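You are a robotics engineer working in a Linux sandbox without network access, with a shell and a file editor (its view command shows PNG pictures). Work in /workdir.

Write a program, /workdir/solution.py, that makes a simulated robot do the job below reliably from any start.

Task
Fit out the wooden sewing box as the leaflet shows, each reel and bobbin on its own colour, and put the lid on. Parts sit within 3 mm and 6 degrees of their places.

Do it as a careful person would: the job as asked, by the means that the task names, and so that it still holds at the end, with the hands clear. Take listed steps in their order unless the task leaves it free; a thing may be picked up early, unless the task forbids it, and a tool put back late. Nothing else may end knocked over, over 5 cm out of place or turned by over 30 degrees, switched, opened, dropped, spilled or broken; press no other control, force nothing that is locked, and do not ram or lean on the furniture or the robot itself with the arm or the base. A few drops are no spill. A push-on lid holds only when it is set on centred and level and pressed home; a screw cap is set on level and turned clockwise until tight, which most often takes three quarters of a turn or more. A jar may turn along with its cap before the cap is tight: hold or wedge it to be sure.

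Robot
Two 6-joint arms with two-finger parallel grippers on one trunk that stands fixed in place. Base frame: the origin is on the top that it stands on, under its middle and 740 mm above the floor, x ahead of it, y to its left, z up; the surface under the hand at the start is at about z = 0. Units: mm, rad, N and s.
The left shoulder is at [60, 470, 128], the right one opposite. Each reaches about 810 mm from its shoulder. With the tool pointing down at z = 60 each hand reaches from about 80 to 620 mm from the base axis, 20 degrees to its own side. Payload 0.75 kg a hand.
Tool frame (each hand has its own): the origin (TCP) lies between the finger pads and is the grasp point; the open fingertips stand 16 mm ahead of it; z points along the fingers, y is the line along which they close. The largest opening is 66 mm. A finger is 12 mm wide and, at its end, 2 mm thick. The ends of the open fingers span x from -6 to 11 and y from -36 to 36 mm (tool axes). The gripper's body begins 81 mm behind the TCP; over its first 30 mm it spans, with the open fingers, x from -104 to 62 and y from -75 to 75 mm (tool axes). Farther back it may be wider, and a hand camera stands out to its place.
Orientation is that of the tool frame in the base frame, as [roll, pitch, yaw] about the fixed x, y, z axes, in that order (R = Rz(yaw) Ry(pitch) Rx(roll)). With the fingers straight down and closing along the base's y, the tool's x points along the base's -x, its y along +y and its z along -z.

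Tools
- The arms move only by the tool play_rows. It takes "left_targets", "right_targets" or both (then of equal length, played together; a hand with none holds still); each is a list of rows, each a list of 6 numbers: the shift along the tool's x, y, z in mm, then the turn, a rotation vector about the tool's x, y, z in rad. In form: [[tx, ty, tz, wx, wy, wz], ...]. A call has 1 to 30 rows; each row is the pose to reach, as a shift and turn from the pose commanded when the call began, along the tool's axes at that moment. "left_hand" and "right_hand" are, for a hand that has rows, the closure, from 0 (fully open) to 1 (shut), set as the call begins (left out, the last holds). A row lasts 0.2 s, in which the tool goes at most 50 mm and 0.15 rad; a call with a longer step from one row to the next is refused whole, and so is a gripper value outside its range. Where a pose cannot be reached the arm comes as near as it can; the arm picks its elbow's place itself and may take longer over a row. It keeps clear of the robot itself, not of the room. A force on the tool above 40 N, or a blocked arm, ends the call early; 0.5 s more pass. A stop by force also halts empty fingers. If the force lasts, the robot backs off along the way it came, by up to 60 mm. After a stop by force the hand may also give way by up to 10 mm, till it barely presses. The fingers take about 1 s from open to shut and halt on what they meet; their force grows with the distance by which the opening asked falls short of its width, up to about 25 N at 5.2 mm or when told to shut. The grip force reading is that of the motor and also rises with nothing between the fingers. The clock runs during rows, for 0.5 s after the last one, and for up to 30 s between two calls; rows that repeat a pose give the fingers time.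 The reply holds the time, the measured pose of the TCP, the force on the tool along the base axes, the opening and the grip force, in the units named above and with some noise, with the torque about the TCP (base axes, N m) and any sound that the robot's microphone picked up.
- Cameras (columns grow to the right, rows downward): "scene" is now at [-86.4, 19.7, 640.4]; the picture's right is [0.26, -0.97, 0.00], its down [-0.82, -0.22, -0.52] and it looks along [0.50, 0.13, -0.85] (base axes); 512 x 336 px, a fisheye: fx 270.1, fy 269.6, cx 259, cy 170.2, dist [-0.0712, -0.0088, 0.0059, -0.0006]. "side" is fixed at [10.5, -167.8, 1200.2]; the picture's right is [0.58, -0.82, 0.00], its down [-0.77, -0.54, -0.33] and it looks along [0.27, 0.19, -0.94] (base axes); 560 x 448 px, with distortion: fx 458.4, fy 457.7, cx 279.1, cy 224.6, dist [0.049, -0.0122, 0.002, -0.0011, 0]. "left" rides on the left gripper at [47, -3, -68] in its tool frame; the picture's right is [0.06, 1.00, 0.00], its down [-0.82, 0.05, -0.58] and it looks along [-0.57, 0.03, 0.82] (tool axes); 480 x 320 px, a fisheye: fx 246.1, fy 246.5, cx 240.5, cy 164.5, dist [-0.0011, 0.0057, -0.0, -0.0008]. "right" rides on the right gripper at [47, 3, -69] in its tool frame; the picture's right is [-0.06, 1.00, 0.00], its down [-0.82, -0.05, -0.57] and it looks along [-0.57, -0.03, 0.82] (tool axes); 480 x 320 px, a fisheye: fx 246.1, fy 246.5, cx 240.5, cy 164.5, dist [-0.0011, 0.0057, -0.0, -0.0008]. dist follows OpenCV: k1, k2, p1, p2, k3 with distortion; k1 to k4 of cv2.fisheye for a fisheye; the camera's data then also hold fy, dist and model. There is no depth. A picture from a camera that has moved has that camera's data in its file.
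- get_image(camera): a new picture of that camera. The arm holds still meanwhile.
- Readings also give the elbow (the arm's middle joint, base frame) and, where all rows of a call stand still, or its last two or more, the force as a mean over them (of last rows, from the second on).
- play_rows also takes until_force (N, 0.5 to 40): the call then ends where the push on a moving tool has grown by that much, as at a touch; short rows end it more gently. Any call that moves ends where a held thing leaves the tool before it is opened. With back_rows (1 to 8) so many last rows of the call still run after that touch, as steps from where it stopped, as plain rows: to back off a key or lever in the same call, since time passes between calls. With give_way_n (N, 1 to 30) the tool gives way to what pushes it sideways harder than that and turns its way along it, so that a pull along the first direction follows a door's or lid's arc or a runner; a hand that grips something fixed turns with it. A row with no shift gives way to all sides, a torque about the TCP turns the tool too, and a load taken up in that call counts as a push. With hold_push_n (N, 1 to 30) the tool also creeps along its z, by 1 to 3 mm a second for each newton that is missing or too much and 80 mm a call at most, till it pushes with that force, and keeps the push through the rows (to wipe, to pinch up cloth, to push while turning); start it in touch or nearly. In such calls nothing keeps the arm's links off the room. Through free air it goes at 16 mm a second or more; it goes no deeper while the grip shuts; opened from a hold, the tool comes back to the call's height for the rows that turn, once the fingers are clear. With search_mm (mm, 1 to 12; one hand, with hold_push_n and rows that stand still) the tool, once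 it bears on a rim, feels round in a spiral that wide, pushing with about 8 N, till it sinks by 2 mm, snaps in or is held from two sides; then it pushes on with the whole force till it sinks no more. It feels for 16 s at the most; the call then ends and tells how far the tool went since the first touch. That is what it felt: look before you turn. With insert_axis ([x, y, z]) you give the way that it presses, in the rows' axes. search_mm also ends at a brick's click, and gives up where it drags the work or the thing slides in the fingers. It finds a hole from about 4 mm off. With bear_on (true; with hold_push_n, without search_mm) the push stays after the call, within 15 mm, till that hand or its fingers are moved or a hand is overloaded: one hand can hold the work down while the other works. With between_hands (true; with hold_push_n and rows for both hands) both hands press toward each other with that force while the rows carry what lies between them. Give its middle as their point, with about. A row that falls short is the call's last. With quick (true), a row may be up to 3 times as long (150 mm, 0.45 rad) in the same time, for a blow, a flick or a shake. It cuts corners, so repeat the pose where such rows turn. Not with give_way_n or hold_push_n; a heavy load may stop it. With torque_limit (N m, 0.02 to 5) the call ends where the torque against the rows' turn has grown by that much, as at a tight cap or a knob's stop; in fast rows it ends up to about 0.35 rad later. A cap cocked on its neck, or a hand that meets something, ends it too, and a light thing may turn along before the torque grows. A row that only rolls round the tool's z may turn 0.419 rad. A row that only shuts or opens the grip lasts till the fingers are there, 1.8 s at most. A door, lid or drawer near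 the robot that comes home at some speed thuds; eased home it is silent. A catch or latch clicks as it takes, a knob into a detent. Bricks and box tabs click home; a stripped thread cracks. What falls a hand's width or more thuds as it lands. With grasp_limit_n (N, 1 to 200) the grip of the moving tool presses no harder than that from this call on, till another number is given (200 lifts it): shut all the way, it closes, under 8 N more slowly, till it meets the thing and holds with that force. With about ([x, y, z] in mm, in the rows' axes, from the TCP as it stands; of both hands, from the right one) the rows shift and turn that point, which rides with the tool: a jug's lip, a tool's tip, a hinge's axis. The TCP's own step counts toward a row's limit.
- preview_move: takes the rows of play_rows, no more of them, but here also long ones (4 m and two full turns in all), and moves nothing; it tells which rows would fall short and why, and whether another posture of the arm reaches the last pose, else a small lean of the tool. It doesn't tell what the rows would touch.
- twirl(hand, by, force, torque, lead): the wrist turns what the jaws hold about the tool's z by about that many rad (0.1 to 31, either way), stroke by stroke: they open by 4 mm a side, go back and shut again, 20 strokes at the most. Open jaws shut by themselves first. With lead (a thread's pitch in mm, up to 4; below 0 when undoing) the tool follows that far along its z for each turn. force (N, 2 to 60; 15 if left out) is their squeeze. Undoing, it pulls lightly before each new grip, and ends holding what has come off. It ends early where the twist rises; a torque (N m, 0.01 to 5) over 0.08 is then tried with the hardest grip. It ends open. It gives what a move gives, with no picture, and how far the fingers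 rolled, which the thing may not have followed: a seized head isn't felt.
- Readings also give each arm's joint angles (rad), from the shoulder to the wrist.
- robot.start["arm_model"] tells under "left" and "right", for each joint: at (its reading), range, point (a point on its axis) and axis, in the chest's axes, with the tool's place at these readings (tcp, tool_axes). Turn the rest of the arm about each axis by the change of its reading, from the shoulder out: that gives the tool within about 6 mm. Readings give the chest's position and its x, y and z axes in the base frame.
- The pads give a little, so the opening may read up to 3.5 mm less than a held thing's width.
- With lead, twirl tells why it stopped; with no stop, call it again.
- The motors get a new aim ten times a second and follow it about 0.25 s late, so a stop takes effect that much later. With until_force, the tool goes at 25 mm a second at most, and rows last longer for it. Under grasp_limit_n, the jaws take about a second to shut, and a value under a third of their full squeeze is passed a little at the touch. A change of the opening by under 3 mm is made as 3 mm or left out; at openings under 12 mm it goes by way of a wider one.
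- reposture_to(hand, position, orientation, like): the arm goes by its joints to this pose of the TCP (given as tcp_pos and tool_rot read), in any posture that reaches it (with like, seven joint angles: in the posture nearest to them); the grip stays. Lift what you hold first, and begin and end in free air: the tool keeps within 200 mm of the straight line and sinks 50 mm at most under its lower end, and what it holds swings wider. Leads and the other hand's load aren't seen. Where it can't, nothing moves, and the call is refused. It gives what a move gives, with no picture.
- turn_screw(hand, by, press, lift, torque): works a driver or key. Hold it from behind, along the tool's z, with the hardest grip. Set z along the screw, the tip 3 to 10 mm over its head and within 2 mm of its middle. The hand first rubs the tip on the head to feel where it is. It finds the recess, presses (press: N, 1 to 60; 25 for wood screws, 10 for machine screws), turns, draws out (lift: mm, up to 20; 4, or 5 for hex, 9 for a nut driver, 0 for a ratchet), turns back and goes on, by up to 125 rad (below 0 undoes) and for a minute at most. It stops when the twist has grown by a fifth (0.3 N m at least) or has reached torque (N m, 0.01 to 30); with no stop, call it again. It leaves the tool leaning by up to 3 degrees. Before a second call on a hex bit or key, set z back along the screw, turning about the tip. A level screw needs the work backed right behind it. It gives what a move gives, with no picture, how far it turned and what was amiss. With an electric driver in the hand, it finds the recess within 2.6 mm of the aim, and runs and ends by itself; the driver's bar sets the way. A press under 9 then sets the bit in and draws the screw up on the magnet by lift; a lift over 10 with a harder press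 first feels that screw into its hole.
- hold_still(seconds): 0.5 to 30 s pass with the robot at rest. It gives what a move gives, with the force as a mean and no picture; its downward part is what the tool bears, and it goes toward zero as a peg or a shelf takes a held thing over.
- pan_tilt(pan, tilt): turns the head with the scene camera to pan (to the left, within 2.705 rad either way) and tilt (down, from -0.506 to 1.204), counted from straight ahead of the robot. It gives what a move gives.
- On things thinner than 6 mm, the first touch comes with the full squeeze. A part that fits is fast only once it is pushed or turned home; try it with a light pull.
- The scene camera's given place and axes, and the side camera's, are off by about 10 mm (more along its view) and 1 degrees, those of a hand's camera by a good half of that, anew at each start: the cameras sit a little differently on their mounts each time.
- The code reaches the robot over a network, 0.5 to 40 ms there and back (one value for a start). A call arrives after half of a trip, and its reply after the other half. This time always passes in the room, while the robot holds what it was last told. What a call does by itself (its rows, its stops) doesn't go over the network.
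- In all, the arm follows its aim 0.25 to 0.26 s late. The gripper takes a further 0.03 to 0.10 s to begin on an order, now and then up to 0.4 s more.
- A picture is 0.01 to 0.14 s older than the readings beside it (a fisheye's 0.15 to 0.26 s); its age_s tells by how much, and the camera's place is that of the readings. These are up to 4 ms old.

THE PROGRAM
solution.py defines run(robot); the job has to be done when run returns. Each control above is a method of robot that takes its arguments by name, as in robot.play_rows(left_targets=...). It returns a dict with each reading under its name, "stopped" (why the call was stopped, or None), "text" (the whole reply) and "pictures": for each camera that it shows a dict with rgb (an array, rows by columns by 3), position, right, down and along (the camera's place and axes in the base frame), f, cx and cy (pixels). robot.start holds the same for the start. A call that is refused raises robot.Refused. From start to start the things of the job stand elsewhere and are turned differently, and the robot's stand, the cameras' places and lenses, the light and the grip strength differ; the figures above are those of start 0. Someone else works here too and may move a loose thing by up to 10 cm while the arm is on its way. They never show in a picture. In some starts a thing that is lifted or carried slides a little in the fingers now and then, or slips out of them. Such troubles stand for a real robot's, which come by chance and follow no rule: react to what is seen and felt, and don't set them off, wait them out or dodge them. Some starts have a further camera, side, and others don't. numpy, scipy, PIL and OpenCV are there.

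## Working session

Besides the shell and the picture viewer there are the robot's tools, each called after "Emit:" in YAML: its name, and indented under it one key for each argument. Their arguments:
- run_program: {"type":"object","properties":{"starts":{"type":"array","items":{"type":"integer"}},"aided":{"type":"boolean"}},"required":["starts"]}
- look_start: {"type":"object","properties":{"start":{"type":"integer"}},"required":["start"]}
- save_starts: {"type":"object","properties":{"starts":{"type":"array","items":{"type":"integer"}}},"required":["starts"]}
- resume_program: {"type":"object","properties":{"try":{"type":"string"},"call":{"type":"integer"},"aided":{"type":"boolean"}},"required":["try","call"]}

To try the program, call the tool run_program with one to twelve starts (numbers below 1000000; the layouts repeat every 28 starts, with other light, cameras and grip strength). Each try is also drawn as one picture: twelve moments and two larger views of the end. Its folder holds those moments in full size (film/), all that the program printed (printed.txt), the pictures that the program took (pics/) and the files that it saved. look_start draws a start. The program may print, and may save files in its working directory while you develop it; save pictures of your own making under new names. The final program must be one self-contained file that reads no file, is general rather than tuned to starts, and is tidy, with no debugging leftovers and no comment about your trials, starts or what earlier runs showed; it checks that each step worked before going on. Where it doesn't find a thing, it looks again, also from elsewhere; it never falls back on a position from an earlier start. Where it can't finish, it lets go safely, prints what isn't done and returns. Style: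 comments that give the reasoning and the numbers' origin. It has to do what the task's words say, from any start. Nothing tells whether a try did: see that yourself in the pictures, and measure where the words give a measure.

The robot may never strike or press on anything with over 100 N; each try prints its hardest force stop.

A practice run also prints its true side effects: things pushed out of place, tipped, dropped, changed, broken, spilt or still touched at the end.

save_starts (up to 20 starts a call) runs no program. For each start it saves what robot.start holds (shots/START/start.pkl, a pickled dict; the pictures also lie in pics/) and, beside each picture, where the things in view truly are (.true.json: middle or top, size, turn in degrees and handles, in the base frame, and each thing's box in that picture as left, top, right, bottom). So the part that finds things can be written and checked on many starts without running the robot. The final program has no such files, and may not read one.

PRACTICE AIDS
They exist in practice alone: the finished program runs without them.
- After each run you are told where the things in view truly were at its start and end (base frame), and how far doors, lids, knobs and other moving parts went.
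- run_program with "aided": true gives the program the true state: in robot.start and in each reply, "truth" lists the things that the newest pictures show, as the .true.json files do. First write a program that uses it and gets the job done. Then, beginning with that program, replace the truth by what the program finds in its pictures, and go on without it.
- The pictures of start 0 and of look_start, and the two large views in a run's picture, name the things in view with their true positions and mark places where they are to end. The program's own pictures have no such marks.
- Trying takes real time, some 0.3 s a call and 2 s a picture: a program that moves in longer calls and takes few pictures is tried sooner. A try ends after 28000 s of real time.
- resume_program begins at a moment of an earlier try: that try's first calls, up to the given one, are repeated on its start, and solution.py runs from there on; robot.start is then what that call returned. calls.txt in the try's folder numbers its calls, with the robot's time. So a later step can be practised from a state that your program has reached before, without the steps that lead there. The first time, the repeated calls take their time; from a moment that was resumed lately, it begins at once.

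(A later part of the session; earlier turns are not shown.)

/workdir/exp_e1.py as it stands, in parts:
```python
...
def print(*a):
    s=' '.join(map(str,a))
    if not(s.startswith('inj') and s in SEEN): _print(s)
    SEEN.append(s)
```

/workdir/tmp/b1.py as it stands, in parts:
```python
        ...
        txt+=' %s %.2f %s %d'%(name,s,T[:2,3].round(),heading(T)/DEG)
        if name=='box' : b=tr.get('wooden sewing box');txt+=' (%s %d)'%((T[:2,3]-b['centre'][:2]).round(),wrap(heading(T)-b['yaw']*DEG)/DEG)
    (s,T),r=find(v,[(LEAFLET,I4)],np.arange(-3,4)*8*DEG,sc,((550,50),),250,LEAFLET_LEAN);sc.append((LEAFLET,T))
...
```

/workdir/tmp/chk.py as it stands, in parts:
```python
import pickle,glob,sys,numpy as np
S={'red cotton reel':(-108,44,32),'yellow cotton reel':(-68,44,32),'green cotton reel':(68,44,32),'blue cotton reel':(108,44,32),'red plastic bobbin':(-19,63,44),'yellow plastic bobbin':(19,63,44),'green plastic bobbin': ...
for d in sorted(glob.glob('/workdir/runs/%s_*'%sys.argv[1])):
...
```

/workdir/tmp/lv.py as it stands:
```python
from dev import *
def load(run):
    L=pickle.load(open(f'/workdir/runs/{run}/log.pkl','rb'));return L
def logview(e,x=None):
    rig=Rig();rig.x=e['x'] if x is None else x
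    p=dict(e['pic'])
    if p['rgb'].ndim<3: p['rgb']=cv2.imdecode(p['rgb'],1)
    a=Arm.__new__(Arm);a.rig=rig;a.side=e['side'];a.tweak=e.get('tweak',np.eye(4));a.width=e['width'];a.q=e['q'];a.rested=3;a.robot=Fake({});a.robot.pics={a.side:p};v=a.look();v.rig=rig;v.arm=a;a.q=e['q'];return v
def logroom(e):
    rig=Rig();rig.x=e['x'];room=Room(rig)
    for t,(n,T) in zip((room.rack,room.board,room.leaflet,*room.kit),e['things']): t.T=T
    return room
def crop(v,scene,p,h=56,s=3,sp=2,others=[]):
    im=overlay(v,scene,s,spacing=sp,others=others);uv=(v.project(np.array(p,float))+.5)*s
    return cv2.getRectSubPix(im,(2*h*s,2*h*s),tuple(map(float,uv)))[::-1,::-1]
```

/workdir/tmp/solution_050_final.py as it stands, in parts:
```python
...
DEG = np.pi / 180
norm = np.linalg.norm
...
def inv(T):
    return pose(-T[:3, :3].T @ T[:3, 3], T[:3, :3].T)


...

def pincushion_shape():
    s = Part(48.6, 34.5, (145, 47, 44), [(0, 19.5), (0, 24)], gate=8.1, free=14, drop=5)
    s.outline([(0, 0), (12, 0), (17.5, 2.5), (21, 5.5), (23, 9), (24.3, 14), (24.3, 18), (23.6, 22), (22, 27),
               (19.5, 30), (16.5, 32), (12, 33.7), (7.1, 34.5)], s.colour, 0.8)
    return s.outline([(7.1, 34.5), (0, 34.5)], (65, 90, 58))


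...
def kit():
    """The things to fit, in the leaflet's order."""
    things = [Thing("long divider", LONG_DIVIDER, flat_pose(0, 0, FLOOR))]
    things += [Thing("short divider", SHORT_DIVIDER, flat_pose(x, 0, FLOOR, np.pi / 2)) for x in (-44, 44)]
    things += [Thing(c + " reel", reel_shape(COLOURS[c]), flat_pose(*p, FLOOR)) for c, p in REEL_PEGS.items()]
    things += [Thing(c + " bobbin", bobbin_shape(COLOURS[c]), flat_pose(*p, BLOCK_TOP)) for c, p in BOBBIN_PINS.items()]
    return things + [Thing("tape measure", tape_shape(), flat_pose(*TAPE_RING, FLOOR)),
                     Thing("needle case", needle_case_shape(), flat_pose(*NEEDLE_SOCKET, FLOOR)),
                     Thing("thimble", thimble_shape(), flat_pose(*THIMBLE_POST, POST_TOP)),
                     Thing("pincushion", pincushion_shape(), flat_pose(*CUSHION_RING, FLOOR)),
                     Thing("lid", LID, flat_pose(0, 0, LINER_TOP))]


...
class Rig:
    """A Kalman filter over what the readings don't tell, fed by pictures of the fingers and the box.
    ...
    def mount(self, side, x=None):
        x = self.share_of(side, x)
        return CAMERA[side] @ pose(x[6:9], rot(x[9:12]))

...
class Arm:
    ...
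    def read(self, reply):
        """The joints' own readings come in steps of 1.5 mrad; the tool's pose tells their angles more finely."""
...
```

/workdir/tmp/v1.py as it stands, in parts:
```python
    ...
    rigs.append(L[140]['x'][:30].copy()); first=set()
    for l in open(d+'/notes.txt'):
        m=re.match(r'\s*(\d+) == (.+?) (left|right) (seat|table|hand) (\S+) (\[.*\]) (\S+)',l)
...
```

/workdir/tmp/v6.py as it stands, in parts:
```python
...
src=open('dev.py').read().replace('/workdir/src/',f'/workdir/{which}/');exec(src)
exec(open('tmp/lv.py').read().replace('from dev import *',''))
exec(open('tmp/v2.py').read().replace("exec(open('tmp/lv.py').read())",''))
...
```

```bash
cd /workdir && cat > tmp/pin2.py <<'EOF'
exec(open('tmp/lv.py').read())
import glob,re
seat={'red cotton reel':(-108,44),'yellow cotton reel':(-68,44),'green cotton reel':(68,44),'blue cotton reel':(108,44),'red plastic bobbin':(-19,63),'yellow plastic bobbin':(19,63),'green plastic bobbin':(-19,25),'blue plastic bobbin':(19,25),'wooden sewing box':(0,0),'long divider':(0,0)}
def R2(a): return np.array([[np.cos(a),-np.sin(a)],[np.sin(a),np.cos(a)]])
out=[]
for f in sorted(glob.glob('runs/0[34]*/log.pkl')):
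    run=f.split('/')[1]
    if run<'030': continue
    try: L=pickle.load(open(f,'rb'))['log']
    except Exception as e: continue
    for name,tn,place in (('pincushion','pincushion',(-88,-44)),('tape measure','round tape measure',(88,-44))):
        held=[i for i,e in enumerate(L) if e['held']==name]
        if not held or held[-1]+2>=len(L): continue
        i=held[-1]
        tr={}
        for e in L[:i+3]:
            for t in e['truth'] or []: tr[t['name']]=t
        if tn not in tr: continue
        A=[];B=[]
        b=tr['wooden sewing box'];
        for k,p in seat.items():
            if k in tr and norm(np.array(tr[k]['centre'][:2])-(b['centre'][:2]+R2(b['yaw']*DEG)@p))<4: A.append(p);B.append(tr[k]['centre'][:2])
        if len(A)<8: continue
        A=np.array(A,float);B=np.array(B,float);a,bb=A-A.mean(0),B-B.mean(0)
        ang=np.arctan2((a[:,0]*bb[:,1]-a[:,1]*bb[:,0]).sum(),(a*bb).sum());t=B.mean(0)-R2(ang)@A.mean(0)
        o=np.array(tr[tn]['centre'][:2])-(R2(ang)@place+t)
        if norm(o)>12: continue
        e=L[i];rig=Rig();rig.x=e['x'];v=logview(e);T=v.T@inv(rig.mount(e['side']))
        ya=np.arctan2(T[1,1],T[0,1])-np.pi/2   # y axis heading; x' = y turned -90
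        th=T@e['hold']
        ot=R2(ya).T@o
        ax=R2(ya).T@th[:2,2]/DEG
        tz=R2(ya).T@T[:2,2]/DEG
        notes=open(f.replace('log.pkl','notes.txt')).read()
        m=re.findall(r'\n *(\d+) sits %s \d \d+ \S+ \S+ (\S+) (\S+) (\S+)'%name,notes)
        m=[x for x in m if int(x[0])>i]
        out.append(dict(run=run,name=name,i=i,o=ot,lean=ax,tz=tz,z=tr[tn]['centre'][2],tilt=tr[tn].get('tilt'),sits=[float(x[1]) for x in m],side=e['side'],ow=o,ya=ya))
pickle.dump(out,open('tmp/pin2.pkl','wb'))
for name in ('pincushion','tape measure'):
    S=[r for r in out if r['name']==name]
    if name=='pincushion':
        for r in S: print(r['run'],r['side'][0],'off',r['o'],'%.1f'%norm(r['o']),'lean',r['lean'],'toolz',r['tz'],'z',r['z'],'tilt',r['tilt'],'sits',r['sits'])
    O=np.array([r['o'] for r in S]);print(name,len(S),'mean',O.mean(0),'sd',O.std(0),'hist',np.histogram(norm(O,axis=1),np.arange(0,5,.5))[0])
EOF
./py tmp/pin2.py
```

```text
030_start33 l off [ 1.49 -0.24] 1.5 lean [ 0.24 -0.19] toolz [-0.77 -0.65] z 28.0 tilt 0 sits [1.42, 2.48]
030_start5 l off [ 1.63 -1.35] 2.1 lean [-0.04 -0.01] toolz [-1.25 -0.57] z 28.0 tilt 0 sits [2.04, 2.34]
030_start61 l off [-0.2   0.69] 0.7 lean [ 0.03 -0.26] toolz [-0.54  0.4 ] z 28.0 tilt 0 sits [0.76, 0.19]
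030_start81 l off [-1.91 -1.06] 2.2 lean [-0.04 -0.1 ] toolz [-1.59  0.09] z 28.0 tilt 0 sits [2.17, 2.21]
030_start82 l off [0.27 0.72] 0.8 lean [0.18 0.23] toolz [-1.14 -0.7 ] z 28.0 tilt 0 sits [0.13, 0.94, 1.73]
030_start83 r off [ 0.84 -0.47] 1.0 lean [ 0.23 -0.04] toolz [ 0.38 -0.72] z 28.0 tilt 0 sits [1.68, 2.27]
030_start85 l off [1.73 0.47] 1.8 lean [-0.12 -0.11] toolz [-0.42  0.64] z 28.0 tilt 0 sits [1.0, 2.5]
030_start86 l off [-1.26  1.26] 1.8 lean [0.02 0.06] toolz [0.32 0.23] z 28.0 tilt 0 sits [1.04, 2.44]
030_start91 l off [ 1.36 -0.36] 1.4 lean [0.16 0.13] toolz [14.94  0.62] z 28.0 tilt 0 sits [1.57, 2.31]
030_start92 l off [0.75 0.56] 0.9 lean [-0.05 -0.  ] toolz [-0.4  -0.81] z 28.0 tilt 0 sits [0.71, 2.37]
030_start93 l off [-0.13  1.43] 1.4 lean [-0.31 -0.13] toolz [7.27 0.38] z 28.0 tilt 0 sits [1.96, 2.17]
030_start95 r off [1.49 0.81] 1.7 lean [-0.14  0.3 ] toolz [0.26 0.26] z 28.0 tilt 0 sits [1.45, 2.63]
031_start82 l off [0.69 0.22] 0.7 lean [-0.27 -0.15] toolz [-0.5  -0.61] z 28.0 tilt 0 sits [0.73, 2.17, 2.06]
031_start85 l off [ 1.66 -0.65] 1.8 lean [0.11 0.05] toolz [-0.67 -1.08] z 28.0 tilt 0 sits [1.71, 2.33]
031_start92 l off [ 0.99 -0.8 ] 1.3 lean [ 0.02 -0.05] toolz [-0.69 -0.93] z 28.0 tilt 0 sits [1.53, 2.71]
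031_start95 r off [2.3  0.27] 2.3 lean [0.01 0.23] toolz [ 0.01 -0.13] z 28.0 tilt 0 sits [1.45, 2.86, 2.21]
034_start100 l off [-0.35 -1.55] 1.6 lean [0.1  0.02] toolz [ 7.8  -0.87] z 28.0 tilt 0 sits [1.32, 3.26, 1.47]
034_start102 l off [-0.07  0.1 ] 0.1 lean [-0.22  0.1 ] toolz [-0.73 -0.81] z 28.0 tilt 0 sits [0.64, 0.56]
034_start103 l off [0.78 0.97] 1.2 lean [-0.18 -0.  ] toolz [-0.58 -0.14] z 28.0 tilt 0 sits [1.42, 2.12]
034_start105 l off [-0.01  0.  ] 0.0 lean [-0.21 -0.32] toolz [0.98 1.09] z 28.0 tilt 0 sits [1.2, 1.82]
034_start107 l off [-1.69  0.84] 1.9 lean [-0.03 -0.04] toolz [5.7  0.02] z 28.0 tilt 0 sits [2.07, 2.25]
034_start108 r off [1.61 0.66] 1.7 lean [-0.    0.02] toolz [-0.97  0.26] z 28.0 tilt 0 sits [0.85, 2.6, 1.75]
034_start109 l off [ 0.32 -0.01] 0.3 lean [0.05 0.04] toolz [-1.11  0.86] z 28.0 tilt 0 sits [1.4, 1.45]
034_start110 l off [ 2.05 -0.39] 2.1 lean [-0.11 -0.12] toolz [0.22 0.88] z 28.0 tilt 2 sits [2.11, 2.74]
034_start111 r off [-0.34 -0.07] 0.3 lean [ 0.2  -0.01] toolz [-1.18  0.54] z 28.0 tilt 0 sits [0.53, 0.33]
034_start96 l off [2.04 0.83] 2.2 lean [ 0.16 -0.02] toolz [-0.4  -0.48] z 28.0 tilt 2 sits [1.3, 2.31]
034_start99 l off [1.61 0.56] 1.7 lean [ 0.01 -0.07] toolz [ 0.04 -0.85] z 28.0 tilt 0 sits [1.36, 2.37]
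036_start100 l off [0.7  0.38] 0.8 lean [ 0.05 -0.17] toolz [ 6.7  -0.67] z 28.0 tilt 0 sits [0.66, 0.67]
036_start107 l off [-0.89  1.51] 1.8 lean [-0.06  0.14] toolz [ 5.81 -0.44] z 28.0 tilt 0 sits [1.42, 1.48]
036_start111 r off [0.16 1.52] 1.5 lean [-0.01 -0.02] toolz [-1.87 -0.19] z 28.0 tilt 0 sits [0.53, 1.75, 0.71]
036_start112 l off [ 1.37 -0.63] 1.5 lean [ 0.3  -0.17] toolz [ 7.   -0.35] z 28.0 tilt 0 sits [1.94, 2.92, 2.3]
036_start113 l off [0.94 1.43] 1.7 lean [0.73 0.11] toolz [-1.4  -0.57] z 28.0 tilt 0 sits [0.9, 1.9]
036_start114 l off [-0.22 -0.98] 1.0 lean [-0.08  0.07] toolz [-0.3  -0.27] z 28.0 tilt 0 sits [0.39, 1.6]
036_start115 l off [0.91 1.71] 1.9 lean [-0.13 -0.28] toolz [-0.96  0.33] z 28.0 tilt 0 sits [0.96, 1.93]
036_start116 l off [ 0.79 -0.13] 0.8 lean [ 0.21 -0.02] toolz [-0.96  0.52] z 28.0 tilt 0 sits [1.13, 1.53]
036_start4 l off [ 0.82 -2.06] 2.2 lean [-0.13  0.07] toolz [-0.16 -0.95] z 28.0 tilt 0 sits [2.41, 2.1]
036_start96 l off [ 2.02 -0.06] 2.0 lean [0.18 0.04] toolz [-0.49  0.43] z 28.0 tilt 0 sits [1.51, 2.31]
036_start98 l off [ 1.96 -1.14] 2.3 lean [0.3  0.11] toolz [ 6.32 -0.47] z 28.0 tilt 1 sits [2.08, 2.5]
037_start113 l off [0.32 0.26] 0.4 lean [ 0.11 -0.11] toolz [-0.94  0.17] z 28.0 tilt 0 sits [0.16, 1.58]
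037_start114 l off [0.21 1.89] 1.9 lean [0.11 0.12] toolz [ 0.01 -0.13] z 28.0 tilt 0 sits [1.05, 2.63]
037_start117 l off [1.23 0.7 ] 1.4 lean [ 0.3 -0.2] toolz [-0.71 -0.07] z 28.0 tilt 0 sits [1.25, 2.59]
037_start118 l off [ 1.07 -0.36] 1.1 lean [ 0.04 -0.22] toolz [-0.42 -0.09] z 28.0 tilt 0 sits [0.84, 2.84, 1.39]
037_start119 l off [0.66 0.61] 0.9 lean [-0.1   0.09] toolz [15.55 -0.3 ] z 28.0 tilt 0 sits [1.32, 1.43]
037_start120 l off [ 0.26 -0.17] 0.3 lean [ 0.22 -0.3 ] toolz [0.31 0.87] z 28.0 tilt 0 sits [0.45, 2.77, 1.78]
037_start121 l off [ 0.47 -1.45] 1.5 lean [-0.09 -0.08] toolz [7.02 0.62] z 28.0 tilt 0 sits [0.67, 0.64]
037_start122 l off [1.62 1.2 ] 2.0 lean [-0.07 -0.09] toolz [7.28 0.64] z 28.0 tilt 0 sits [1.79, 1.96]
037_start4 l off [0.89 0.39] 1.0 lean [-0.08  0.08] toolz [-0.08  0.7 ] z 28.0 tilt 0 sits [0.15, 1.27]
037_start96 l off [1.   0.82] 1.3 lean [ 0.24 -0.28] toolz [-0.93  0.02] z 28.0 tilt 0 sits [0.25, 1.52]
037_start98 l off [ 2.03 -0.03] 2.0 lean [ 0.15 -0.07] toolz [6.77 0.56] z 28.0 tilt 1 sits [2.12, 2.52]
037_start99 l off [0.91 0.01] 0.9 lean [-0.28  0.1 ] toolz [-0.82  0.32] z 28.0 tilt 0 sits [1.17, 2.0]
038_start107 l off [-2.45 -0.89] 2.6 lean [ 0.29 -0.08] toolz [4.49 1.17] z 28.0 tilt 0 sits [1.32, 2.48]
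038_start111 r off [1.18 0.01] 1.2 lean [ 0.04 -0.03] toolz [-0.21  0.81] z 28.0 tilt 0 sits [0.81, 1.91]
038_start113 l off [1.99 1.82] 2.7 lean [-0.04  0.  ] toolz [ 1.15 -0.65] z 28.0 tilt 0 sits [1.7, 2.46]
038_start115 l off [1.54 0.49] 1.6 lean [0.13 0.28] toolz [-0.96 -0.07] z 28.0 tilt 0 sits [1.3, 2.43]
038_start116 l off [1.36 0.16] 1.4 lean [0.25 0.05] toolz [-0.26  0.44] z 28.0 tilt 0 sits [0.87, 2.26]
038_start117 l off [ 0.76 -0.1 ] 0.8 lean [ 0.26 -0.12] toolz [-0.49  0.1 ] z 28.0 tilt 0 sits [0.49, 1.43]
038_start118 l off [ 0.69 -1.08] 1.3 lean [-0.05 -0.04] toolz [-0.35 -0.2 ] z 28.0 tilt 0 sits [1.53, 2.7]
038_start119 l off [ 1.44 -0.19] 1.4 lean [ 0.15 -0.19] toolz [14.99 -0.24] z 28.0 tilt 0 sits [1.75, 1.54]
038_start4 l off [ 1.17 -0.94] 1.5 lean [-0.18  0.05] toolz [-0.06 -0.26] z 28.0 tilt 0 sits [2.08, 2.09]
038_start98 l off [ 1.23 -0.41] 1.3 lean [0.23 0.07] toolz [6.93 0.15] z 28.0 tilt 0 sits [2.24, 2.61]
038_start99 l off [ 0.73 -1.08] 1.3 lean [0.08 0.01] toolz [-0.83  0.67] z 28.0 tilt 0 sits [1.61, 1.72]
039_start113 l off [1.62 1.31] 2.1 lean [0.23 0.07] toolz [-0.26  0.68] z 28.0 tilt 0 sits [1.15, 2.42, 2.37]
039_start120 l off [ 1.24 -0.96] 1.6 lean [ 0.08 -0.15] toolz [-0.86  0.28] z 28.0 tilt 0 sits [1.98, 2.77, 3.01, 2.87, 2.15]
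039_start121 r off [-1.12 -0.08] 1.1 lean [ 0.13 -0.08] toolz [-1.13 -0.65] z 28.0 tilt 0 sits [0.4, 0.76]
039_start122 l off [ 1.04 -1.23] 1.6 lean [ 0.12 -0.1 ] toolz [ 6.92 -0.26] z 28.0 tilt 0 sits [1.35, 2.27, 2.03]
039_start4 l off [ 0.99 -0.03] 1.0 lean [0.07 0.  ] toolz [-0.71 -0.03] z 28.0 tilt 0 sits [0.96, 1.52, 1.44]
039_start96 l off [0.98 0.04] 1.0 lean [ 0.16 -0.21] toolz [-0.69 -0.41] z 28.0 tilt 0 sits [1.07, 2.01, 1.3]
041_start152 l off [ 0.63 -1.71] 1.8 lean [-0.14 -0.04] toolz [-0.62 -0.55] z 28.0 tilt 0 sits [2.29, 2.28]
042_start153 l off [0.63 0.52] 0.8 lean [0.31 0.16] toolz [21.96 -0.55] z 28.0 tilt 0 sits [1.23, 0.43]
042_start154 l off [ 2.14 -0.2 ] 2.1 lean [ 0.27 -0.06] toolz [ 6.4  -0.17] z 28.0 tilt 0 sits [2.27, 2.76]
042_start155 l off [ 1.24 -0.54] 1.4 lean [ 0.14 -0.17] toolz [-1.07 -0.29] z 28.0 tilt 0 sits [1.43, 1.39]
042_start156 l off [ 0.3  -0.24] 0.4 lean [-0.13  0.09] toolz [ 7.25 -0.32] z 28.0 tilt 0 sits [0.35, 0.89]
042_start157 l off [ 1.8  -1.19] 2.2 lean [0.11 0.34] toolz [15.7  -0.86] z 28.0 tilt 0 sits [1.88, 2.07]
042_start158 l off [0.72 0.58] 0.9 lean [ 0.01 -0.03] toolz [ 0.4  -0.03] z 28.0 tilt 0 sits [0.15, 1.56]
042_start159 l off [1.58 1.54] 2.2 lean [0.15 0.01] toolz [0.18 0.41] z 28.0 tilt 0 sits [1.18, 2.39]
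042_start160 l off [1.36 1.02] 1.7 lean [-6.85 -0.09] toolz [13.82  0.14] z 28.0 tilt 0 sits [2.04, 1.56]
042_start161 l off [ 1.04 -0.64] 1.2 lean [-0.11  0.  ] toolz [-1.31 -0.37] z 28.0 tilt 0 sits [1.5, 2.24]
042_start162 l off [ 0.73 -0.23] 0.8 lean [ 0.09 -0.27] toolz [ 7.84 -0.13] z 28.0 tilt 0 sits [0.42, 1.45, 1.36]
042_start163 l off [1.81 2.05] 2.7 lean [ 0.   -0.06] toolz [6.87 0.56] z 28.0 tilt 0 sits [2.49, 2.16]
042_start164 r off [0.57 1.79] 1.9 lean [-0.12  0.14] toolz [-0.97  0.29] z 28.0 tilt 0 sits [0.93, 1.39]
045_start173 l off [1.66 0.71] 1.8 lean [ 0.02 -0.27] toolz [-0.59 -0.02] z 28.0 tilt 0 sits [1.4, 2.69]
045_start174 l off [ 1.18 -0.29] 1.2 lean [-0.12 -0.13] toolz [-0.51 -0.36] z 28.0 tilt 0 sits [1.14, 2.5]
048_start202 l off [ 0.96 -0.16] 1.0 lean [-0.26 -0.16] toolz [-0.19 -0.51] z 28.0 tilt 0 sits [0.1, 2.25]
pincushion 83 mean [0.84 0.11] sd [0.92 0.92] hist [ 7 17 18 24 14  3  0  0  0]
tape measure 83 mean [0.23 0.05] sd [0.7  0.61] hist [13 41 25  4  0  0  0  0  0]
```

```bash
cd /workdir && grep -v -E "^[0-9]+ [0-9.]+ s [a-z_]+$" runs/044_start177/calls.txt | sed -E 's/^[0-9]+ [0-9.]+ s //' | sort | uniq -c | sort -rn | head; echo; for d in runs/049_* runs/050_*; do echo $d; grep -v -E "^[0-9]+ [0-9.]+ s [a-z_]+$" $d/calls.txt | sed -E 's/^[0-9]+ [0-9.]+ s //' | cut -c1-110 | sort | uniq -c | sort -rn | head -5; done; md5sum solution.py
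```

```text
runs/049_start230
runs/050_start178
runs/050_start179
runs/050_start180
runs/050_start181
runs/050_start182
runs/050_start183
runs/050_start184
runs/050_start185
runs/050_start186
runs/050_start187
runs/050_start201
runs/050_start258
354c786136fde711b79882786fcaf4c2  solution.py
```

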